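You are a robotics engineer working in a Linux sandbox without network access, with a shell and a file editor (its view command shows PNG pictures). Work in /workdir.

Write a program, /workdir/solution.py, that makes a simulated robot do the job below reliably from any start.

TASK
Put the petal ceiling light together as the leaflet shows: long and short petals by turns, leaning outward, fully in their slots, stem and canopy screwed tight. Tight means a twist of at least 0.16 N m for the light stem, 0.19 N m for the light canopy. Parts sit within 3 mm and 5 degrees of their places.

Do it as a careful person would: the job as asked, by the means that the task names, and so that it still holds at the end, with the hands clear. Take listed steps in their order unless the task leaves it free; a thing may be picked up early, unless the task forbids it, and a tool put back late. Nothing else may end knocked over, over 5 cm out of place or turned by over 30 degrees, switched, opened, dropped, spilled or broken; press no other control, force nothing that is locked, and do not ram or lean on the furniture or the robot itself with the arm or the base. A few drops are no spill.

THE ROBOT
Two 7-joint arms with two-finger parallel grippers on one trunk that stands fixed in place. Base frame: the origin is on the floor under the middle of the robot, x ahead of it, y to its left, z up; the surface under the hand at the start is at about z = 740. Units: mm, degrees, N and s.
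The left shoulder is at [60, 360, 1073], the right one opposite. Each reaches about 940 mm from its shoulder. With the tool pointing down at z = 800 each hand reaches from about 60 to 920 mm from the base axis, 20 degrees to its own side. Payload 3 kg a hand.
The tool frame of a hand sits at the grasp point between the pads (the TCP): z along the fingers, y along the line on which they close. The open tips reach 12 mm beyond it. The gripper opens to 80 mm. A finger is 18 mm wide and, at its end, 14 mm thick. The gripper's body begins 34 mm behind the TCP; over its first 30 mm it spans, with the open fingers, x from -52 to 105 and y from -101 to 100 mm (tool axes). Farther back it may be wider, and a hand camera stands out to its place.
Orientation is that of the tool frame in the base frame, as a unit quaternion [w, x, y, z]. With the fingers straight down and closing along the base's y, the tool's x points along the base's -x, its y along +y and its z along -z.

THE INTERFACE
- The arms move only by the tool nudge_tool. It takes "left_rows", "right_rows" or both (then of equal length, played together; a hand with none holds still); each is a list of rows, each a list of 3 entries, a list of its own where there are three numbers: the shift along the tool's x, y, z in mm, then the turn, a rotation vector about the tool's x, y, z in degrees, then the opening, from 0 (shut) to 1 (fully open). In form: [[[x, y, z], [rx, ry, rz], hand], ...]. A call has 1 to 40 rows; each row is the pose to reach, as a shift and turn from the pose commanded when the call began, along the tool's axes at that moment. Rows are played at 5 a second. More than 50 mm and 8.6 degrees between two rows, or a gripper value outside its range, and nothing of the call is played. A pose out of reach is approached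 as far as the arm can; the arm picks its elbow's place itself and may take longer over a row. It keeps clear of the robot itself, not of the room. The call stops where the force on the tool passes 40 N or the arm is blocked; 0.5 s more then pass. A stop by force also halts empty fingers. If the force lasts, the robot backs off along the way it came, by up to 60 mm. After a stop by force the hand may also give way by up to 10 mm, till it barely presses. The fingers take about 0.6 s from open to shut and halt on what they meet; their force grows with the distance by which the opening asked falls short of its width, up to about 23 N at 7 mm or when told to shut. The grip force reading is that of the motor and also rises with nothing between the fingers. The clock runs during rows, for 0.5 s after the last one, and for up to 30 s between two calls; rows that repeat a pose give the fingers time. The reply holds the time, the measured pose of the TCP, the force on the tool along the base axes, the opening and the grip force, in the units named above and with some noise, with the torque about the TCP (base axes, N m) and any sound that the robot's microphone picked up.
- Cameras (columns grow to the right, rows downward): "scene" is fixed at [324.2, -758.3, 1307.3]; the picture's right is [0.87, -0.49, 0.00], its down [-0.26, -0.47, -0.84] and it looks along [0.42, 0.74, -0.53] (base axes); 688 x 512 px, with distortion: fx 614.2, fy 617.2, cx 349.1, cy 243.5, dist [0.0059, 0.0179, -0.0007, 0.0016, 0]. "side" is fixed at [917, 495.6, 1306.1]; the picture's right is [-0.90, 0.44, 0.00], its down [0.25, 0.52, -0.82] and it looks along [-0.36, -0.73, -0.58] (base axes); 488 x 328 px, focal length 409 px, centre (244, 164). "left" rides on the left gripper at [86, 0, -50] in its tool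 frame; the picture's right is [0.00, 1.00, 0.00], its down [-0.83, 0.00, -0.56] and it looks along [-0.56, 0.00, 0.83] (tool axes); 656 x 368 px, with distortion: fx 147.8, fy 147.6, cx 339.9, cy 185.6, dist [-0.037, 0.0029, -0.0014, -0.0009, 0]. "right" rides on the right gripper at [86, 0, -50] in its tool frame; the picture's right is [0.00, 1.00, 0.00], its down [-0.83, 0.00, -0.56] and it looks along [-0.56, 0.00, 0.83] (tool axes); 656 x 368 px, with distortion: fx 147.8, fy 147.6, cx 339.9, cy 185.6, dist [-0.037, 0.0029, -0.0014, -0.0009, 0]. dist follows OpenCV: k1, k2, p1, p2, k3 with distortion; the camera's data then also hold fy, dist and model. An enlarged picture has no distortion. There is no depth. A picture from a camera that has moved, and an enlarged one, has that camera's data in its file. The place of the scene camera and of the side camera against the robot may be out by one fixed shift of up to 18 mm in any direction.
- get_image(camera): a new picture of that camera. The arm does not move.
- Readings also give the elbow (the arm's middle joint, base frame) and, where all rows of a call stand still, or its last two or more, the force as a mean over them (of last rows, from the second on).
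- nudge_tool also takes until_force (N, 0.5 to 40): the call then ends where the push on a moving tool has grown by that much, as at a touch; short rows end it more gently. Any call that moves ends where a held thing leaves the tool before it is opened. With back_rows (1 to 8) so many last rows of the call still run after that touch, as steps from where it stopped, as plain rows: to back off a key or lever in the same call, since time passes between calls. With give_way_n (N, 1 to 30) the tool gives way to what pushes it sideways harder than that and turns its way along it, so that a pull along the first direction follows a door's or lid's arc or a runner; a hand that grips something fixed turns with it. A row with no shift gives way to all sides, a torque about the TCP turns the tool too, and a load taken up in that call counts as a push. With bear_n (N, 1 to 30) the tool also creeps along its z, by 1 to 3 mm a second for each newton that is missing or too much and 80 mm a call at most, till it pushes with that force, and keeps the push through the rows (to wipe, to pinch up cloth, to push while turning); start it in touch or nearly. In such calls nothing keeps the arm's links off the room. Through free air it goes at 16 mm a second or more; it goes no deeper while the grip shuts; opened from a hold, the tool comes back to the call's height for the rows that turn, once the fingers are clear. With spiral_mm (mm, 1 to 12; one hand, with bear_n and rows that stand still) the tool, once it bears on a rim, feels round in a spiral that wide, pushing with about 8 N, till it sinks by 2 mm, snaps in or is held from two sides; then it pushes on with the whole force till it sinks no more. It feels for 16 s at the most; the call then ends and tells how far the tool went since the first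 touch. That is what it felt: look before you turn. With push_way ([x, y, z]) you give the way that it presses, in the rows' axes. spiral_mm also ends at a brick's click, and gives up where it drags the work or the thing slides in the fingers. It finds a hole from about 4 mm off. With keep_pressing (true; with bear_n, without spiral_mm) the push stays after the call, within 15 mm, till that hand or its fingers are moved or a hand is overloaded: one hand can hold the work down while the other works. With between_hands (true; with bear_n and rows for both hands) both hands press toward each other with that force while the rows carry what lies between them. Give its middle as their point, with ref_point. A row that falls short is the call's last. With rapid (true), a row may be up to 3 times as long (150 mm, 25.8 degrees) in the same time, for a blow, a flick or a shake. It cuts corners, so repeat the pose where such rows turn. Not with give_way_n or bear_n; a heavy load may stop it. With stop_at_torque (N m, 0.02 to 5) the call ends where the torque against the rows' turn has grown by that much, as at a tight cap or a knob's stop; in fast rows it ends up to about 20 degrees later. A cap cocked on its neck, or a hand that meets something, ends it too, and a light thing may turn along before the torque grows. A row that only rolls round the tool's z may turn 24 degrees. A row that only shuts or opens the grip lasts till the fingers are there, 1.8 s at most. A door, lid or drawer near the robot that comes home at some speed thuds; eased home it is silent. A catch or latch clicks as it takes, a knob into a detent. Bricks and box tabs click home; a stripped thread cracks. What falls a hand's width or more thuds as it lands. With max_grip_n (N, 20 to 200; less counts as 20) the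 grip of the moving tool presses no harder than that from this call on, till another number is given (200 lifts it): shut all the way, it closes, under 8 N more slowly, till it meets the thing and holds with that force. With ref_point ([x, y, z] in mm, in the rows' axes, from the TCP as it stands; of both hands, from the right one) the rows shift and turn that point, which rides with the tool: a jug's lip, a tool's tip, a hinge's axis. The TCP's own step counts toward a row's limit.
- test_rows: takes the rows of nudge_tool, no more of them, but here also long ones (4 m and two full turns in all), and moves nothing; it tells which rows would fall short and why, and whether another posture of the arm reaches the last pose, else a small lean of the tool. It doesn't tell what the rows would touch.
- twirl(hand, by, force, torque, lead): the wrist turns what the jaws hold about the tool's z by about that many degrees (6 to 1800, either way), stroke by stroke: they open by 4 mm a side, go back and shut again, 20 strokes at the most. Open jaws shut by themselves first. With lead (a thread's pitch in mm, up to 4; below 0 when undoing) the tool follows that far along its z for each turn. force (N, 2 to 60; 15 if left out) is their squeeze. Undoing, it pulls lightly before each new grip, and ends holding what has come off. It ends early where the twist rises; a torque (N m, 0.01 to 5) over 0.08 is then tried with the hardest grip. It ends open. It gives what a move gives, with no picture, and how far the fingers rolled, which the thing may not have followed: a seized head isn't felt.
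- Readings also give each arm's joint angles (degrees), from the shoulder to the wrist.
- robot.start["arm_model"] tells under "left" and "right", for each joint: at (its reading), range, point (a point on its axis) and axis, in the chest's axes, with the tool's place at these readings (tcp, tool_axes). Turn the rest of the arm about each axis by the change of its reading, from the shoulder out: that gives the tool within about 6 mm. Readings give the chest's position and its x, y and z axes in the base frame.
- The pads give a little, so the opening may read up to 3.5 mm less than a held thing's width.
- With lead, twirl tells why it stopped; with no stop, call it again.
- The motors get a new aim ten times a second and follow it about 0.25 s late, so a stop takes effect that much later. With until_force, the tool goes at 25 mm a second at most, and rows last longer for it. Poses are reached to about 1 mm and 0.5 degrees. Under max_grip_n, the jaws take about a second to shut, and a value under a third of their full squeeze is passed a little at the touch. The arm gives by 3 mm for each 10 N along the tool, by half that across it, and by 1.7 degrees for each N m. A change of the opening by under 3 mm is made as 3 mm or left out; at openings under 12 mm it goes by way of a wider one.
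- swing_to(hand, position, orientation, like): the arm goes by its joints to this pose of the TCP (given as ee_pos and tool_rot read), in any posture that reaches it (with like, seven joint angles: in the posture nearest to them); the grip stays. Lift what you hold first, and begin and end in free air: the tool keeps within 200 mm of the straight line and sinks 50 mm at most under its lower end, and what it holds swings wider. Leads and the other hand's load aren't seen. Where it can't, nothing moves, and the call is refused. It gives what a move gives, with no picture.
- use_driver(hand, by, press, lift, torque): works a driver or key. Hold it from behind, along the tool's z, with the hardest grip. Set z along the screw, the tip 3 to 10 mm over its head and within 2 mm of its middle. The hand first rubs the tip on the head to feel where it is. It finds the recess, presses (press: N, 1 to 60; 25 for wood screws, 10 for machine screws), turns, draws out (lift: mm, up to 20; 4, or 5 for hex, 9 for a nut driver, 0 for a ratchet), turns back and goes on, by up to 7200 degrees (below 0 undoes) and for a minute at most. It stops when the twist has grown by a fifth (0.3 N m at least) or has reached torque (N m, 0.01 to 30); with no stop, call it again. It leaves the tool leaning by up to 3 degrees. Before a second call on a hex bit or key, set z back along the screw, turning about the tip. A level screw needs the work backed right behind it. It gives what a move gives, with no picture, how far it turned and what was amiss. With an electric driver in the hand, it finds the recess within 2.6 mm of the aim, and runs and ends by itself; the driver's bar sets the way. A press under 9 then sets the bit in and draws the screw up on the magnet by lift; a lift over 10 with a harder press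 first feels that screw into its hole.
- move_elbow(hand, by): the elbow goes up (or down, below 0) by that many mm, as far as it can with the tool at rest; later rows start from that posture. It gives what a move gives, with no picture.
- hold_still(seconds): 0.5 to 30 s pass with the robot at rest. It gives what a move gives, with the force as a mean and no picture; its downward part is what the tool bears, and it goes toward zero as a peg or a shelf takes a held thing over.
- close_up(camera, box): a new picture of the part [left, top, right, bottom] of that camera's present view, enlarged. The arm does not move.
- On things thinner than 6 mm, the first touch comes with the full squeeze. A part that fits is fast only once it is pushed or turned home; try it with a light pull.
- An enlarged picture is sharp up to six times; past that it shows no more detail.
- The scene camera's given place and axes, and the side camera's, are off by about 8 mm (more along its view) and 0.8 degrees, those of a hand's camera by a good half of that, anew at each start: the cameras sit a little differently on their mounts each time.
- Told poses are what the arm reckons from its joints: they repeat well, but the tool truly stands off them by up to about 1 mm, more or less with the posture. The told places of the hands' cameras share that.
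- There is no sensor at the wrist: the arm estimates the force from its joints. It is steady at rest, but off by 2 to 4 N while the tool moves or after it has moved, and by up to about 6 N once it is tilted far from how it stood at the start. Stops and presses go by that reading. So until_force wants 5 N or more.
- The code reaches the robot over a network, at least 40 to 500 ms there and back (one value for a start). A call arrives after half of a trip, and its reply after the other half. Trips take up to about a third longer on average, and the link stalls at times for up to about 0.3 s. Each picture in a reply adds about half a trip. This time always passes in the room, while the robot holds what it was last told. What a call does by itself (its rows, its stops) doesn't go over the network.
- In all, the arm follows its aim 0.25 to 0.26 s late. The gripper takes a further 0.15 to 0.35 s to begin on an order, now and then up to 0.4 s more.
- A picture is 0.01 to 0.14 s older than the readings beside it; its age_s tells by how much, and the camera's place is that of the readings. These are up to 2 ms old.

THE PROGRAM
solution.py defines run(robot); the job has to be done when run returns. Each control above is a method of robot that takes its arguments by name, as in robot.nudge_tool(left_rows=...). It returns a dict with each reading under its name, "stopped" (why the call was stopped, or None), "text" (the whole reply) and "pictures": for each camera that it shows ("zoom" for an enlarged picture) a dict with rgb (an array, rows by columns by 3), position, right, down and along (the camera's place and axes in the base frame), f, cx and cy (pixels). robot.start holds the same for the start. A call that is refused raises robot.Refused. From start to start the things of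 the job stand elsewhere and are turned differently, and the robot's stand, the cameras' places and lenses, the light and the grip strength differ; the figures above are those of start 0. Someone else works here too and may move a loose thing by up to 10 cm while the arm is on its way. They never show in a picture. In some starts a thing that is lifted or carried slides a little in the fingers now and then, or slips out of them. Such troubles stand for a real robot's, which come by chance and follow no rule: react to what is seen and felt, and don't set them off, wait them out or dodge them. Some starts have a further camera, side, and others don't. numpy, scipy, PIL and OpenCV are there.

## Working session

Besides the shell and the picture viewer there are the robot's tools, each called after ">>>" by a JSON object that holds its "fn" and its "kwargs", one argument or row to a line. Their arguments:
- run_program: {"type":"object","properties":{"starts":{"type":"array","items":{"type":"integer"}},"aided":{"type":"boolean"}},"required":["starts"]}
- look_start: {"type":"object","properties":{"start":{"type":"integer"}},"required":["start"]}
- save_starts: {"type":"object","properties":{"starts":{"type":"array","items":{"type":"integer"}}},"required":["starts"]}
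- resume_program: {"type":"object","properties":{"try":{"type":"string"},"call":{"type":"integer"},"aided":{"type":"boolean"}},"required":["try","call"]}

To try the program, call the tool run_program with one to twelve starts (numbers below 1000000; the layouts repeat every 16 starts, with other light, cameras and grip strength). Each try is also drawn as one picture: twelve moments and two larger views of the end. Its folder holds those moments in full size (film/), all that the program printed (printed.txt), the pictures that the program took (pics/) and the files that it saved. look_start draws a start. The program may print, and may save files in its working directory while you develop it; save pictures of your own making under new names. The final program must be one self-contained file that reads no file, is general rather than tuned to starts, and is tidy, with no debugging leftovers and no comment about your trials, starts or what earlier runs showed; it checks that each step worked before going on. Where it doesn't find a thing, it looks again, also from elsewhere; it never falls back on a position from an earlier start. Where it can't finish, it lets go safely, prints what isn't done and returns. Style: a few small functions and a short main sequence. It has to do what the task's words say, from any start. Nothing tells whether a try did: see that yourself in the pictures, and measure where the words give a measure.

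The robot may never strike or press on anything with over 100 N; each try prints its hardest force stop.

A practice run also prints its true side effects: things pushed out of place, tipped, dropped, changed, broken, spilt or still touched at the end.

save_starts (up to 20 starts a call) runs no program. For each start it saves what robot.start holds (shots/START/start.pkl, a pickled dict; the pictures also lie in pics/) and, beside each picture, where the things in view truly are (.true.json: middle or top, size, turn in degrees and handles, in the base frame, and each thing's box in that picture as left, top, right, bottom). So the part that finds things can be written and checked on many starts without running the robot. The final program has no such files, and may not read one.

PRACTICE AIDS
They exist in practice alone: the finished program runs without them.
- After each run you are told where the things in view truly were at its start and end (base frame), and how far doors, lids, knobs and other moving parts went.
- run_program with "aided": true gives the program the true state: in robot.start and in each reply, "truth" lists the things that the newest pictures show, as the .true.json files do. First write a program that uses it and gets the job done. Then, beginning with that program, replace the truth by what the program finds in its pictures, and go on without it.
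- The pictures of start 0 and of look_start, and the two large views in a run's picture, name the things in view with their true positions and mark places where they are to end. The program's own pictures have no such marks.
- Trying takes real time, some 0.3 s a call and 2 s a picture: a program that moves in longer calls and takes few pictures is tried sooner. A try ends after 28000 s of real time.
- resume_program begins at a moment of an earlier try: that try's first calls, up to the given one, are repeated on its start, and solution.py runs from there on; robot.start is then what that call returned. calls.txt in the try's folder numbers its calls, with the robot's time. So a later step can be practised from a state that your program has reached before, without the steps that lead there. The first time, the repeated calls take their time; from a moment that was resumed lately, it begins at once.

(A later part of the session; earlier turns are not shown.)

```bash
cd /workdir; cat src/20_kinematics.py src/25_room.py src/30_arm.py
```

```text
# ---------------------------------------------------------------- what the arms can reach

class Kinematics:
    """Forward and inverse kinematics of one arm, for many poses at once."""

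    REST = np.array([10.0, 15.0, 5.0, 110.0, 0.0, 55.0])
    MARGIN = np.array([[10, 10, 10, 45, 10, 8, 6], [10, 10, 10, 8, 10, 8, 6]])

    def __init__(self, model, chest):
        self.at = np.array(model["at"])
        self.points = moved(chest, model["point"])
        self.axes = unit(model["axis"]) @ chest[:3, :3].T
        self.tool = chest @ pose(model["tcp"], Rotation.from_matrix(np.transpose(model["tool_axes"])).as_matrix())
        self.low, self.high = np.transpose(model["range"]) + self.MARGIN * [[1], [-1]]

    def forward(self, joints):
        """The tool's poses, and the points and axes of the joints."""
        total, points, axes = np.tile(np.eye(4), (len(joints), 1, 1)), [], []
        for point, axis, angles in zip(self.points, self.axes, np.radians(joints - self.at).T):
            points.append(total[:, :3, :3] @ point + total[:, :3, 3])
            axes.append(total[:, :3, :3] @ axis)
            cross, step = np.cross(np.eye(3), axis), np.tile(np.eye(4), (len(joints), 1, 1))
            step[:, :3, :3] += np.multiply.outer(np.sin(angles), cross)
            step[:, :3, :3] += np.multiply.outer(1 - np.cos(angles), cross @ cross)
            step[:, :3, 3] = point - step[:, :3, :3] @ point
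            total = total @ step
        return total @ self.tool, np.stack(points, 1), np.stack(axes, 1)

    def solve(self, goals):
        """Joint angles near the rest posture for tool poses, and which poses are within reach."""
        goals = np.reshape(goals, (-1, 4, 4))
        joints = np.tile(np.r_[self.REST, 0], (len(goals), 1))
        for pull in np.r_[np.full(14, 0.3), np.zeros(5)]:
            tools, points, axes = self.forward(joints)
            error = np.c_[goals[:, :3, 3] - tools[:, :3, 3], 200 * (goals[:, :3, 2] - tools[:, :3, 2])]
            rates = np.radians(np.dstack([np.cross(axes, tools[:, None, :3, 3] - points),
                                          200 * np.cross(axes, tools[:, None, :3, 2])]))[:, :6]
            gram = rates @ np.swapaxes(rates, 1, 2) + 0.03 * np.eye(6)
            wanted = rates @ error[..., None] + 0.03 * pull * (self.REST - joints[:, :6])[..., None]
            step = np.linalg.solve(gram, wanted)[..., 0]
            step *= 25 / np.maximum(25, abs(step).max(1, keepdims=True))
            joints[:, :6] = np.clip(joints[:, :6] + step, self.low[:6], self.high[:6])
        across = np.einsum("nij,ni->nj", tools[:, :3, :2], goals[:, :3, 0])
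        roll = np.degrees(np.arctan2(across[:, 1], across[:, 0])) * np.sign(self.axes[6] @ self.tool[:3, 2])
        joints[:, 6] = (roll - self.low[6]) % 360 + self.low[6]
        return joints, (length(error) < 2) & (joints[:, 6] < self.high[6])


# ---------------------------------------------------------------- room for the hands

@functools.lru_cache(50)
def hand_boxes(gap):
    """Low and high corners of the hand's parts; the wider ones get a margin."""
    boxes = np.array(FINGER + PALM, float) + np.outer([0, 0, 0, 0, 3, 4, 4, 4, 4], (-1, 1))[:, None]
    boxes[:len(FINGER), 1] += gap / 2
    return boxes[..., 0], boxes[..., 1]


def hand_room(tool, gap, points, most=25):
    """How far a hand is from the nearest of the points, up to a limit."""
    low, high = hand_boxes(gap)
    x, y, z = tool[:3, :3].T @ points.T - (tool[:3, 3] @ tool[:3, :3])[:, None]
    y = abs(y)
    near = (z < 12 + most) & (y < 106 + most) & (abs(x - 27) < 83 + most)
    near &= (z < most - 31) | ((abs(x) < 11 + most) & (y < gap / 2 + 26 + most))
    local = np.array([x[near], y[near], z[near]])
    return np.maximum(low[..., None] - local, local - high[..., None]).max(1).min(initial=most)


def hand_height(tools, gap):
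    """How far the lowest point of a hand is above the table, for one pose or many."""
    up = tools[..., 2, :3].copy()
    up[..., 1] = -abs(up[..., 1])
    lowest = np.minimum(*(corners * up[..., None, :] for corners in hand_boxes(0))).sum(-1)
    lowest[..., :len(FINGER)] += (up[..., 1] * gap / 2)[..., None]
    return tools[..., 2, 3] + lowest.min(-1) - TABLE


def arm_balls(kinematics, joints):
    """Middles of balls that fill the wrist and the forearm, for many postures."""
    tools, points, _ = kinematics.forward(joints)
    elbow, wrist, last = points[:, 3:4], points[:, 4:5], moved(tools, [(0, 0, -207)])
    return np.concatenate([last, wrist + np.linspace(0, 1, 6)[:, None] * (elbow - wrist)], 1)


def arm_skin(kinematics, joints, tool, gap):
    """Points on a hand and its forearm."""
    ball = ARM_RADIUS * Rotation.random(60, random_state=0).as_matrix()[:, 0]
    links = arm_balls(kinematics, joints[None])[0][:, None] + ball
    return np.vstack([skin_of(hand_solids(tool, gap)), links.reshape(-1, 3)])


def skin_of(solids):
    return np.vstack([np.zeros((0, 3))] + [moved(where, shape.skin) for shape, where in solids])


class Obstacles:
    """The table and points above it that an arm has to keep clear of."""

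    def __init__(self, points):
        self.points, self.tree = points, cKDTree(points, balanced_tree=False)

    def near(self, place, radius):
        return self.points[length(self.points - place) < radius]

    def room_at(self, points, most=25):
        """How far the points are from the nearest obstacle."""
        distances = self.tree.query(points, distance_upper_bound=most)[0]
        return np.minimum(distances, points[..., 2] - TABLE).min(-1, initial=most)

    def roughly_free(self, tools, gaps):
        """Which of many poses leave the inside of the hand empty: a quick first check."""
        left = (hand_height(tools, gaps) > 0.8).nonzero()[0]
        for (x, y, z, radius), side in itertools.product(FINGER_BALLS + PALM_BALLS, (1, -1)):
            across = side * (y + (z > -34) * gaps[left] / 2)
            middles = (tools[left] @ (x, 0, z, 1) + tools[left, :, 1] * across[:, None])[:, :3]
            left = left[np.isinf(self.tree.query(middles, distance_upper_bound=radius)[0])]
        return left

    def room_for(self, kinematics, joints, tools, gap):
        """How far a hand and its arm are from the nearest obstacle, for many poses."""
        places = tools[:, :3, 3]
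        points = self.near(places[0], 320 + length(places - places[0]).max()) if len(tools) else None
        hand = np.minimum([hand_room(tool, gap, points) for tool in tools], hand_height(tools, gap))
        return np.minimum(hand, self.room_at(arm_balls(kinematics, joints), ARM_RADIUS + 25) - ARM_RADIUS)


# ---------------------------------------------------------------- the arms

class Arm:
    """One arm with its camera. `grip` is the pose of the held thing in the tool frame."""

    def __init__(self, cell, name):
        start = cell.readings
        self.cell, self.name, self.side = cell, name, 1 if name == "left" else -1
        chest = pose(start["chest position"], np.transpose(start["chest axes"]))
        self.kinematics = Kinematics(start["arm_model"][name], chest)
        self.camera, self.lens = Camera(name), start["pictures"][name]
        self.mount = inverse(self.tool) @ told_pose(self.lens)
        self.opening, self.held, self.grip, self.shunned = 80.0, None, None, []

    @property
    def tool(self):
        w, x, y, z = self.cell.readings[self.name + "_tool_rot"]
        return pose(self.cell.readings[self.name + "_ee_pos"], Rotation.from_quat([x, y, z, w]).as_matrix())

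    @property
    def joints(self):
        return np.array(self.cell.readings[self.name + "_joint angles"])

    @property
    def gap(self):
        return self.cell.readings[self.name + "_finger_gap"]

    @property
    def other(self):
        return next(arm for arm in self.cell.arms if arm is not self)

    def hold(self, where):
        """Note that the held thing is at this pose now."""
        self.held.pose, self.grip = where, inverse(self.tool) @ where

    def take(self, thing):
        self.held = thing
        self.hold(thing.pose)

    def play(self, steps, **options):
        """Play rows of shifts and turns; gives why they were stopped, if they were."""
        rows = [[list(map(float, step[:3])), list(map(float, step[3:])), self.opening / 80] for step in steps]
        stopped = self.cell.call("nudge_tool", **{self.name + "_rows": rows}, **options)["stopped"]
        if stopped and self.held and "left the tool" in stopped:
            self.lose()
        return stopped

    def lose(self):
        thing, self.held = self.held, None
        raise Lost(f"the {thing.shape.name} is not in the {self.name} hand")

    def set_opening(self, opening):
        self.opening = min(float(opening), 80.0)
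        self.play(np.zeros((2, 6)))

    def follow(self, tools):
        for first in range(0, len(tools), 20):
            stopped = self.play([twist(inverse(self.tool) @ tool) for tool in tools[first:first + 20]])
            if stopped:
                raise Lost(f"the {self.name} arm was stopped: {stopped}")

    def move(self, goal, step=15.0, within=1.5):
        """Go straight to a pose."""
        for _ in range(3):
            way = twist(inverse(self.tool) @ goal)
            if max(length(way[:3]), length(way[3:])) < within:
                return
            self.follow([self.tool @ untwist(part) for part in parts_of(way, step)])
        if length(self.tool[:3, 3] - goal[:3, 3]) > 4:
            self.shunned.append(goal)
            raise Trouble(f"the {self.name} arm falls short")

    def touch(self, goal, force=6.0, step=1.5):
        """Go slowly towards a pose till something is met twice in one place; gives the way that is left."""
        for _ in range(4):
            before = self.tool
            stopped = self.play(parts_of(twist(inverse(before) @ goal), step), until_force=force)
            if not stopped or length(self.tool[:3, 3] - before[:3, 3]) < 1:
                break
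        return length(self.tool[:3, 3] - goal[:3, 3])

    def back_off(self, distance):
        self.move(self.tool @ shift(z=-distance))

    def raised(self, tool, height):
        """A pose brought up to a height, and a little nearer to the shoulder."""
        rise = height - tool[2, 3]
        inwards = unit((self.kinematics.points[0] - tool[:3, 3]) * (1, 1, 0))
        return shift(*rise * (UP + 0.3 * inwards * (length(tool[:2, 3]) > 550))) @ tool

    def way_through(self, stops):
        """Postures and poses, a row apart, that lead through the stops by even joint motion."""
        corners, reached = self.kinematics.solve([self.tool] + stops)
        if not reached[1:].all():
            return [], []
        corners[0, 6] -= 360 * round((corners[0, 6] - self.joints[6]) / 360)
        joints = np.vstack([np.linspace(a, b, 400) for a, b in zip(corners, corners[1:])])
        tools = self.kinematics.forward(joints)[0]
        off = twist(inverse(tools[0]) @ self.tool)
        tools[:400] = tools[:400] @ [untwist(off * part) for part in np.linspace(1, 0, 400)]
        changes = np.diff(tools, axis=0)
        turns = np.degrees(np.linalg.norm(changes[:, :3, :3], axis=(1, 2)) / 2 ** 0.5)
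        rows = np.cumsum(np.maximum(length(changes[:, :3, 3]) / 22, turns / 5.5))
        chosen = np.searchsorted(rows, np.linspace(0, rows[-1], int(rows[-1]) + 2))
        return joints[chosen], np.concatenate([tools[chosen[:-1]], [stops[-1]]])

    def room(self, obstacles, tools, joints=None, gap=None):
        """How far the arm and what it holds are from the nearest obstacle, for many poses."""
        joints, reached = self.kinematics.solve(tools) if joints is None else (joints, True)
        room = obstacles.room_for(self.kinematics, joints, tools, self.gap if gap is None else gap)
        if self.held:
            room = np.minimum(room, obstacles.room_at(moved(tools @ self.grip, self.held.shape.probe)))
        return np.where(reached, room, -np.inf)

    def way_out(self, obstacles, tool):
        """The pose with the most room that can be reached from a tight spot by a straight shift."""
        ways = np.array([UP] + [moved(spin @ turn(y=lean), UP) for lean in (30, 60, 85) for spin in spins(30)])
        spans = np.array([0, 8, 16, 28, 42, 60, 80, 105, 130])
        tools = np.array([[shift(*span * way) @ tool for span in spans] for way in ways])
        rooms = np.array([self.room(obstacles, line) for line in tools]).clip(-20)
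        worst = np.minimum(np.minimum.accumulate(rooms, axis=1), min(rooms[0, 0], 8))
        worth = rooms + 20 * worst + np.outer(0.04 * ways[:, 2] - 0.02, spans)
        return tools.reshape(-1, 4, 4)[worth.argmax()]

    def travel(self, goal):
        """Go to a pose by a clear way: over the things, and first out of tight spots, if need be."""
        obstacles, first, last = self.cell.obstacles(self, but=self.held), [self.tool], [goal]
        for widening, wanted in ((0.15, 16), (0.1, 16), (0.03, 10), (0, 4)):
            for height in (0, 860, 930, 1000, 1070, 1140):
                over = [self.raised(end, height) for end in (first[-1], last[0]) if end[2, 3] < height]
                joints, tools = self.way_through(first[1:] + over + last)
                if len(tools):
                    room = self.room(obstacles, tools, joints)
                    near = np.min([room[k] + widening * length(tools[:, :3, 3] - tools[k, :3, 3]) for k in (0, -1)], 0)
                    if (room >= np.minimum(near, wanted) - 1.5).all() and room[-1] > 2:
                        self.follow(tools[1:])
                        return self.move(goal, within=3)
            first, last = first + [self.way_out(obstacles, first[-1])], [self.way_out(obstacles, last[0])] + last
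        self.shunned.append(goal)
        self.move(first[1], step=8)
        raise Lost(f"the {self.name} arm has no clear way")

    def park(self):
        rest = shift(310, 570 * self.side, 1090) @ downward()
        if length(self.tool[:3, 3] - rest[:3, 3]) > 10:
            self.travel(rest)

    def picture(self, box):
        reply = self.cell.call("close_up", camera=self.name, box=[int(edge) for edge in box])
        own = hand_solids(self.tool, self.gap)[:3]
        return View(self.camera, reply["pictures"]["zoom"]).among(own + hand_solids(self.other.tool, self.other.gap))

    def picture_of(self, thing, margin=12.0):
        """An enlarged picture of a thing with a margin of so many mm."""
        points = moved(thing.pose, thing.shape.probe)[:, None] + margin * np.r_[np.eye(3), -np.eye(3)]
        seen = moved(inverse(self.tool @ self.mount @ self.camera.offset), points.reshape(-1, 3))
        slopes = np.clip(seen[:, :2] / np.maximum(seen[:, 2:], 10), -1.3, 1.3)
        pixels = slopes * (1 + self.lens["dist"][0] * (slopes ** 2).sum(1, keepdims=True)) * self.lens["f"]
        pixels += (self.lens["cx"], self.lens["cy"])
        size = np.array(self.lens["rgb"].shape[1::-1])
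        middle, half = (pixels.min(0) + pixels.max(0)) / 2, np.maximum(np.ptp(pixels, axis=0) / 2, 35)
        return self.picture([*np.clip(middle - half, 0, size - 40), *np.clip(middle + half, 40, size)])

    def strain(self, tools):
        """How awkward poses are for this arm, endless where out of reach, and the postures for them.

        Poses like those that have given trouble count as awkward too.
        """
        joints, reached = self.kinematics.solve(tools)
        spare = np.minimum(joints - self.kinematics.low, self.kinematics.high - joints)
        strain = ramp(spare, 25, 0).sum(1) + (length(joints[:, :6] - Kinematics.REST) / 130) ** 2
        for tool in self.shunned:
            alike = (tools[..., :3, :3] * tool[:3, :3]).sum((-1, -2))
            strain += 5 * ramp(length(tools[..., :3, 3] - tool[:3, 3]), 110, 40) * ramp(alike, 2.2, 2.8)
        return np.where(reached, strain, np.inf), joints


def parts_of(way, step):
    """A shift and turn in growing parts, no more than a step apart."""
    count = int(max(length(way[:3]) / step, length(way[3:]) / 5)) + 1
    return np.outer(np.linspace(0, 1, min(count, 40) + 1)[1:], way)


# ---------------------------------------------------------------- what is on the table

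class Thing:
    """A thing with its pose; `seat` is its place on the hub once it has been seen to sit there."""

    def __init__(self, shape, where):
        self.shape, self.pose, self.seat = shape, where, None
        self.tried, self.attempts = [], collections.Counter()

    def solids(self):
        return [(shape, self.pose) for shape in [self.shape] + {HUB: [POST], LEAFLET: [FOOT]}.get(self.shape, [])]


class Cell:
    """The robot, its latest readings and what is known of the table."""

    def __init__(self, robot):
        self.robot, self.readings = robot, dict(robot.start)
        self.things, self.clutter, self.surveys = [], np.zeros((0, 3)), 0
        self.arms = [Arm(self, name) for name in HANDS]

    def call(self, control, **arguments):
        try:
            reply = getattr(self.robot, control)(**arguments)
        except self.robot.Refused as refusal:
            raise Trouble(f"{control} was refused: {refusal}") from refusal
        self.readings.update(reply)
        for arm in self.arms:
            if arm.held:
                arm.held.pose = arm.tool @ arm.grip
        return reply

    def of(self, shape):
        return [thing for thing in self.things if thing.shape is shape]

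    def mounted(self, shape=None):
        return [thing for thing in self.things if thing.seat is not None and shape in (None, thing.shape)]

    @property
    def hub(self):
        if not self.of(HUB):
            raise Trouble("the hub is not to be seen")
        return self.of(HUB)[0]

    def put(self, thing, where):
        """Note a thing's new pose; what sits on the hub goes along with it."""
        change = where @ inverse(thing.pose)
        for each in [thing] + (self.mounted() if thing.shape is HUB else []):
            each.pose = change @ each.pose

    def solids(self, but=None):
        return [solid for thing in self.things for solid in thing.solids() if thing is not but or solid[0] is POST]

    def obstacles(self, arm=None, but=None):
        """The arms' bases, all that is on the table, and the other arm if an arm is named."""
        bases = [(ARM_BASE, shift(*each.kinematics.points[0, :2])) for each in self.arms]
        points = [skin_of(self.solids(but) + bases), self.clutter]
        if arm:
            points.append(arm_skin(arm.other.kinematics, arm.other.joints, arm.other.tool, arm.other.gap))
        return Obstacles(np.vstack(points))

    def refit(self, thing, views, changes=(np.eye(4),), leeway=FREE, enough=SURE):
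        """A thing's pose and its support in views, starting from changes of its known pose."""
        views = [view.among(self.solids(but=thing)) for view in views]
        return best_fit(thing.shape, [thing.pose @ change for change in changes], views, leeway, enough)
```

```bash
cd /workdir; cat src/40_grasps.py src/35_looking.py
```

```text
# ---------------------------------------------------------------- grasps and seats

Grasp = collections.namedtuple("Grasp", "tool width opening cost final")
Grasp.__doc__ = "A tool pose in a part's frame; `final` grasps are those with which the part can be mounted."


def grasps_about(shape, frame, width, cost, depths, leans=((0, 0),), extras=(12,), angles=range(0, 360, 15), final=False):
    """Grasps that close along the y of a frame, coming from the given angles round it.

    A lean is a roll and a yaw by which the fingers stand askew to the faces that they meet.
    """
    for angle, flip, depth in itertools.product(angles, (0, 180), depths):
        square = frame @ turn(y=angle) @ turn(z=flip)
        if hand_room(square @ shift(z=-depth), width + 3, shape.skin, 1) > 0:
            for (roll, yaw), extra in itertools.product(leans, extras):
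                lowest = depth + abs(roll) * width / 115
                if lowest < 10.6:
                    odd = ramp(lowest, 5, 10) + abs(roll) / 25 + abs(yaw) / 12 + abs(extra - extras[0]) / 15
                    tool = square @ turn(x=roll) @ turn(z=yaw) @ shift(z=-depth)
                    yield Grasp(tool, width, width + extra, cost + odd + final * abs(angle) / 60, final)


def on_spine(shape, along):
    """The middle and the width of a petal, so many facets from the root of its tab."""
    x, z, width = (np.interp(along, range(len(row)), row) for row in shape.spine.T)
    return np.array([x, 0, z]), width


def petal_grasps(shape):
    spine = [on_spine(shape, along)[0] for along in range(len(shape.spine))]
    widest, tab = shape.spine[:, 2].argmax(), shift(z=-11.5)
    askew = list(itertools.product((0, -10, 10, -20, 20), (0, -12, 12, -24, 24)))
    rolled = [(roll, 0) for roll in range(-30, 31, 15)]
    yield from grasps_about(shape, tab, TAB_WIDTH, 0.6 * (shape is LONG), (2, 5, 7.5, 9.5), askew, (12, 8, 5))
    for along in (0, -0.33, -0.67, -1, -1.5, -2, -2.5, 0.4):
        place, width = on_spine(shape, widest + along)
        width = min(width + 1.5, shape.spine[widest, 2])
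        yield from grasps_about(shape, shift(*place), width, 0.3 + 0.6 * abs(along), (2, 5, 8),
                                askew if along == 0 else askew[::5], (12, 7, 4), range(60, 331, 15))
    yield from grasps_about(shape, tab @ turn(z=90), 3, 0.3, (2, 5), rolled, (17,))
    for a, b in zip(spine[2:-1], spine[3:]):
        yield from grasps_about(shape, tool_pose((a + b) / 2, a - b, np.cross(a - b, (0, 1, 0))), 2, 0.3, (0, 6),
                                rolled, (18,), (60, 75, 90, 105, 120, 240, 255, 270, 285, 300))
    a, b = spine[-2:]
    tip = tool_pose(b + unit(a - b) * (length(a - b) - 8), a - b, np.cross(a - b, (0, 1, 0)))
    yield from grasps_about(shape, tip, 2, 0, (3,), extras=(20,), angles=range(-45, 46, 15), final=True)


def round_grasps(shape):
    width = 2 * shape.vertices[:, 0].max()
    heights = {RING: (22, 15, 8), STEM: (118, 60, 12), CANOPY: (28,)}[shape]
    for height in heights:
        frame = shift(z=height) @ turn(y=180)
        yield from grasps_about(shape, frame, width, 1, (1, 6), extras=(14, 8))
        if height == heights[0]:
            angles = (0,) if shape in SCREWED else range(-30, 31, 10)
            yield from grasps_about(shape, frame, width, 0, (1,), extras=(14, 8), angles=angles, final=True)


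@functools.cache
def grasps_of(shape):
    return sorted(petal_grasps(shape) if shape in PETALS else round_grasps(shape), key=lambda grasp: grasp.cost)


def free_seats(cell, shape):
    """The poses on the hub that a part may take next; short and long petals go by turns."""
    if shape not in PETALS:
        return [spin @ shift(z=SEAT_HEIGHT[shape]) for spin in spins(15)]
    seats = [slot @ shift(z=TAB_LENGTH - ENTRY[shape]) for slot in SLOTS]
    taken = {k: thing.shape for k, seat in enumerate(seats) for thing in cell.mounted() if np.allclose(thing.seat, seat)}
    return [seat for k, seat in enumerate(seats)
            if k not in taken and all(((k - j) % 2 == 0) == (other is shape) for j, other in taken.items())]


def seat_costs(cell, arm, thing, holds):
    """How hard it is to bring a part to each free seat, for each tool pose in the part's frame.

    The camera should look steeply at a petal's slot, and the petal should not hang over loose parts.
    """
    seats = cell.hub.pose @ np.array(free_seats(cell, thing.shape))
    tools = (seats @ np.array(holds)[:, None]).reshape(-1, 4, 4)
    strain, joints = arm.strain(tools)
    strain = np.maximum(strain, arm.strain(shift(z=ENTRY[thing.shape] + HOVER) @ tools)[0])
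    gap = 22 if thing.shape in PETALS else 2 * thing.shape.vertices[:, 0].max() + 12
    obstacles, reached = cell.obstacles(but=thing), np.isfinite(strain)
    if reached.any():
        room = obstacles.room_for(arm.kinematics, joints[reached], tools[reached], gap)
        strain[reached] += np.where(room > 2, ramp(room, 10, 2), np.inf)
    sights = unit((tools @ arm.mount)[:, :3, 3].reshape(len(holds), -1, 3) - (seats @ (0, 0, -TAB_LENGTH, 1))[:, :3])
    costs = strain.reshape(len(holds), len(seats))
    if thing.shape in PETALS:
        costs += 3 * ramp(sights[..., 2], 0.82, 0.55)
        costs += np.where(obstacles.room_at(moved(seats, thing.shape.probe[thing.shape.probe[:, 2] > 25])) > 3, 0, np.inf)
        for other in cell.of(thing.shape):
            if other.seat is None and other is not thing:
                costs += 2 * ramp(length((seats @ (50, 0, 0, 1) - other.pose @ (30, 0, 35, 1))[:, :2]), 150, 60)
    return costs


def final_grasps(cell, arm, thing):
    """The grasps with which an arm could mount a part, with the cost of that added."""
    grasps = [grasp for grasp in grasps_of(thing.shape) if grasp.final]
    costs = seat_costs(cell, arm, thing, [grasp.tool for grasp in grasps]).min(1)
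    return [grasp._replace(cost=grasp.cost + cost) for grasp, cost in zip(grasps, costs) if np.isfinite(cost)]


def beside(shape, hold, gap, grasps):
    """Those of the grasps that a hand can come in for while the other holds the part and then draws back."""
    fingers = [(finger, where @ shift(z=-back)) for finger, where in hand_solids(hold, gap + 14) for back in (0, 40)]
    points = np.vstack([moved(where, part.probe) for part, where in fingers] + [shape.skin])
    points = points[length(points - shape.middle) < 300]
    return (grasp for grasp in grasps if hold[:3, 2] @ grasp.tool[:3, 2] < 0.6 and
            all(hand_room(grasp.tool @ shift(z=-back), grasp.opening, points, 5) > 4.5 for back in (0, 25, 50, 100)))


class Grasper:
    """Chooses how an arm can take a thing."""

    def __init__(self, cell, arm, thing):
        self.arm, self.thing, self.obstacles = arm, thing, cell.obstacles(but=thing)
        self.onward = final_grasps(cell, arm.other, thing)
        self.grasps = [grasp for grasp in grasps_of(thing.shape) if not grasp.final] + final_grasps(cell, arm, thing)
        if thing.shape not in PETALS:
            self.grasps = [grasp._replace(tool=spin @ grasp.tool) for spin in spins(10) for grasp in self.grasps]
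        self.tools, _, self.openings, costs, final = map(np.array, zip(*self.grasps))
        self.costs = costs + 4 * ~final

    def best(self, where, limit=np.inf):
        """The cheapest grasp on the thing at a pose, with its cost; None if there is none under the limit."""
        arm, obstacles, tools, best = self.arm, self.obstacles, where @ self.tools, (limit, None)
        costs = self.costs + 5 * (1 + tools[:, 2, 2])
        costs += sum(3.0 * (length(tools[:, :3, 3] - tool[:3, 3]) < 15) for tool in self.thing.tried)
        order = ((tools[:, 2, 2] < -0.35) & (costs < limit)).nonzero()[0]
        for back in (0, APPROACH / 2):
            order = order[obstacles.roughly_free(tools[order] @ shift(z=-back), self.openings[order])]
        order = order[np.argsort(costs[order])]
        points = np.vstack([obstacles.near(where[:3, 3], 380), moved(where, self.thing.shape.skin)])
        for batch in (order[first:first + 200] for first in range(0, len(order), 200)):
            if costs[batch[0]] > best[0]:
                break
            strain, joints = arm.strain(tools[batch])
            strain = np.maximum(strain, arm.strain(tools[batch] @ shift(z=-APPROACH))[0])
            strain[obstacles.room_at(arm_balls(arm.kinematics, joints), ARM_RADIUS + 5) < ARM_RADIUS] = np.inf
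            for cost, k in sorted(zip(costs[batch] + strain, batch)):
                if cost < best[0]:
                    cost += self.added_cost(self.grasps[k], tools[k], points, best[0] - cost)
                    best = min(best, (cost, self.grasps[k]), key=lambda option: option[0])
        return best

    def added_cost(self, grasp, tool, points, limit):
        """What it costs that a grasp is a tight fit, or leaves no room for the other hand."""
        room = 25
        for back, spare in ((0, 0), (APPROACH / 4, 0), (APPROACH / 2, 0), (APPROACH, 3)):
            if room > 1 and 2 * ramp(room, 5, 1) < limit:
                room = min(room, hand_room(tool @ shift(z=-back), grasp.opening, points, 8) - spare)
        if room <= 1 or 2 * ramp(room, 5, 1) >= limit:
            return np.inf
        passed_on = self.thing.shape in PETALS and not grasp.final
        return 2 * ramp(room, 5, 1) + 3 * (passed_on and not any(beside(self.thing.shape, grasp.tool, grasp.width, self.onward)))


def best_grasp(cell, arm, thing):
    return Grasper(cell, arm, thing).best(thing.pose)


# ---------------------------------------------------------------- looking

STANDING = [shift(z=height) for height in (0, 8, 22)]
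# Shape, how many there are, the height up to which it is searched for, and how it may stand.
SOUGHT = [(HUB, 1, 40, spins(6, 36)), (RACK, 2, 35, spins(6, 180)), (BOARD, 1, 20, spins(6, 180)),
          (LEAFLET, 2, 25, [shift(-15)]), (RING, 1, 70, STANDING), (STEM, 1, 160, STANDING),
          (CANOPY, 1, 70, STANDING), (SHORT, 5, 135, None), (LONG, 5, 170, None)]


def survey(cell):
    """Pictures of the whole table from both hands, each time from somewhat other places."""
    views, offset = [], np.array([(0, 0, 0), (30, 70, 10), (-20, -70, 20)][cell.surveys % 3])
    cell.surveys += 1
    for arm, lanes in zip(cell.arms, ((-480, -300, -120), (380, 210, 40))):
        arm.other.park()
        stations, own = [(330, 1100, -20, 170), (500, 1100, -15, 170), (650, 1075, 0, 145)], []
        for y in lanes:
            for x, z, pitch, row in stations:
                arm.travel(shift(*offset + (x, y, z)) @ downward(0, pitch) @ shift(*-arm.mount[:3, 3]))
                own.append(arm.picture([170, row - 97, 510, row + 97]))
            stations.reverse()
        arm.camera.learn_table_colour(own)
        views += own
    return views


def over_hub(cell, arm, height, yaw):
    """A pose within reach that looks down on the hub, turned by about a yaw from the line of the arm."""
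    x, y = cell.hub.pose[:2, 3] - arm.kinematics.points[0, :2]
    changes = np.array(list(itertools.product(range(-90, 91, 30), range(-60, 61, 15), (0, -15, 15))))
    middle = shift(*cell.hub.pose[:2, 3], TABLE + height) @ turn(z=np.degrees(np.arctan2(y, x)))
    tools = np.array([middle @ shift(out) @ downward(arm.side * yaw + by, pitch) for out, by, pitch in changes])
    strain, joints = arm.strain(tools)
    tight = arm.room(cell.obstacles(arm), tools, joints) < 10
    return tools[np.argmin(strain / 2 + length(changes / (40, 30, 15)) + 100 * tight)]


def learn_camera(cell, arm, survey_views):
    """Find how the camera sits on its mount, by turning the hand over the hub."""
    hub, views, yaws = cell.hub, [], [90, 0, -90, -180]
    arm.other.park()
    for height in (250, 145):
        for yaw in yaws:
            arm.travel(over_hub(cell, arm, height, yaw))
            views.append(arm.picture_of(hub, 18))
        yaws.reverse()
    views += best_views([view for view in survey_views if view.camera is arm.camera], HUB, hub.pose, 4)
    where = calibrate(arm.camera, hub.pose, views, (12, 12, 9, 7, 5, 4, 3, 2))
    where, _ = best_fit(HUB, [where @ change for change in look_alikes(HUB)], views[3:6], UPRIGHT)
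    where = calibrate(arm.camera, where, views, (2, 1, 0.6, 0.6))
    if fit(HUB, where, views[:8], (1,), UPRIGHT)[1] < 0.6:
        arm.camera.offset = np.eye(4)
        raise Lost("the hub is not where it was seen")
    cell.put(hub, where)
    arm.camera.learnt = True


def find_hub(cell, views):
    """Search each camera's views apart, as the cameras may not agree yet."""
    _, _, height, stances = SOUGHT[0]
    for arm in cell.arms:
        own = [view for view in views if view.camera is arm.camera]
        for where in search(HUB, own, 1, height, stances):
            yield fit(HUB, where, best_views(own, HUB, where, 6), (2,), UPRIGHT)[1], where


def still_there(cell, thing, views):
    views = best_views(views, thing.shape, thing.pose, 6)
    where, support = cell.refit(thing, views, leeway=FREE if thing.shape in PARTS else UPRIGHT)
    if thing.seat is None and thing.shape is not HUB:
        thing.pose = where
    if thing.shape in PETALS:
        return support > 0.45 and fill(thing.shape, where, views) > 1
    return support > 0.45 or thing.seat is not None


def take_stock(cell):
    """Look over the whole table and bring all that is known of it up to date."""
    views = survey(cell)
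    if not all(arm.camera.learnt for arm in cell.arms):
        cell.things = [Thing(HUB, where) for _, where in sorted(find_hub(cell, views), key=lambda pair: pair[0])[-1:]]
        for arm in reversed(cell.arms):
            learn_camera(cell, arm, views)
    identify(cell, views)


def identify(cell, views):
    """Forget what is no longer where it was, and search for what is missing."""
    cell.things = [thing for thing in cell.things if still_there(cell, thing, views)]
    if not cell.of(HUB):
        cell.things = [thing for thing in cell.things if thing.seat is None]
    for shape, count, height, stances in SOUGHT:
        for seat in free_seats(cell, shape)[:2 * count] if shape in PARTS and cell.of(HUB) else []:
            thing = Thing(shape, cell.hub.pose @ seat)
            known = any(apart(shape, thing.pose, other.pose) < 8 for other in cell.of(shape))
            if len(cell.of(shape)) < count and not known and still_there(cell, thing, views):
                cell.things += [thing] * (seat_under(cell, thing, 12) is not None)
        for ways in [stances] + [None] * (shape in ROUND):
            if len(cell.of(shape)) < count:
                alike = [solid for solid in cell.solids() if look_the_same(solid[0], shape)]
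                open_views = [view.among(cell.solids()).without(alike) for view in views]
                found = search(shape, open_views, count - len(cell.of(shape)), height, ways)
                cell.things += [Thing(shape, where) for where in found]
    cell.clutter = find_clutter(views, cell.solids())


def look_the_same(one, other):
    colours = {one.colour, other.colour}
    return len(colours) == 1 or colours in ({"canopy", "brass"}, {"canopy", "white"})


def views_of(cell, arm, thing, count=2, margin=15):
    """Pictures of a thing from well different sides."""
    middle, sights, views = moved(thing.pose, thing.shape.middle), [], []
    back = shift(z=-90 - 0.8 * thing.shape.radius)
    tools = np.array([shift(*middle + (0, 0, rise)) @ downward(yaw, pitch) @ back
                      for yaw in range(0, 360, 15) for pitch in (-20, 0, 15, 30) for rise in (0, 60)])
    strain, joints = arm.strain(tools)
    room = cell.obstacles(arm).room_for(arm.kinematics, joints, tools, arm.gap)
    eyes = (tools @ arm.mount)[:, :3, 3]
    lines = middle + np.linspace(0.15, 0.8, 12)[:, None] * (eyes - middle)[:, None]
    blocked = ramp(cell.obstacles(arm, but=thing).room_at(lines), 20, 5)
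    cost = np.where(room > 15, strain + 2 * blocked + length(eyes - middle) / 100, np.inf)
    for _ in range(count):
        alike = sum(5 * ramp(unit(eyes - middle) @ sight, 0.7, 1) for sight in sights)
        best = np.argmin(cost + alike + length(joints - arm.joints) / 150)
        if np.isinf(cost[best]):
            raise Trouble(f"the {thing.shape.name} cannot be looked at")
        arm.travel(tools[best])
        sights.append(unit(eyes[best] - middle))
        views.append(arm.picture_of(thing, margin))
    return views


def locate(cell, thing, views):
    """Bring a thing's pose up to date."""
    where, support = cell.refit(thing, views, look_alikes(thing.shape))
    if support < 0.45:
        raise Lost(f"the {thing.shape.name} is not where it was")
    thing.pose = where


def locate_hub(cell, arm, views=()):
    """Bring the hub's pose up to date. Once its slots are filled, the petals tell how it is turned."""
    hub, petals = cell.hub, cell.mounted(SHORT) + cell.mounted(LONG)
    views, leeway = [arm.picture_of(hub, 8), *views], LEVEL
    if len(petals) == len(SLOTS):
        wide = [arm.picture_of(hub, 70).among([solid for solid in cell.solids() if solid[0] in SCREWED])]
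        changes = [hub.pose @ turn(z=angle) @ inverse(hub.pose) for angle in np.arange(-24, 12, 0.5)]
        change = max(changes, key=lambda change: sum(fill(each.shape, change @ each.pose, wide) for each in petals))
        cell.put(hub, change @ hub.pose)
        leeway = LEVEL[:5] + (0.001,)
    where, support = cell.refit(hub, views, leeway=leeway)
    if support < 0.4:
        raise Lost("the hub is not where it was")
    cell.put(hub, where)


SLIDES = [(0, 0, 0, 0, 9, 0), (0, 0, 0, 12, 0, 0), (0, 0, 7, 0, 0, 0), (0, 0, 0, 0, 0, 15), (0, 0, 0, 0, 20, 0),
          (0, 0, 0, 26, 0, 0), (0, 0, 0, 0, 32, 0), (0, 0, 0, 0, 45, 0)]


def look_at_held(cell, arm, views=None):
    """Find how the thing sits in the hand, also when it has slid or turned there; tells whether it was seen."""
    if arm.gap < 0.6:
        arm.lose()
    thing, leeway = arm.held, FREE if views else ONE_EYED
    where, support = cell.refit(thing, views or [arm.picture_of(thing, 10)], leeway=leeway)
    if support < 0.62:
        slides = [untwist(sign * np.array(slide)) for slide in SLIDES for sign in (1, -1)]
        changes = [inverse(arm.grip) @ slide @ arm.grip for slide in slides]
        slid = cell.refit(thing, views or [arm.picture_of(thing, 45)], changes, leeway, 0.7)
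        if slid[1] > max(0.55, support + 0.15):
            where, support = slid
    if support > 0.42:
        arm.hold(where)
    return support > 0.42
```

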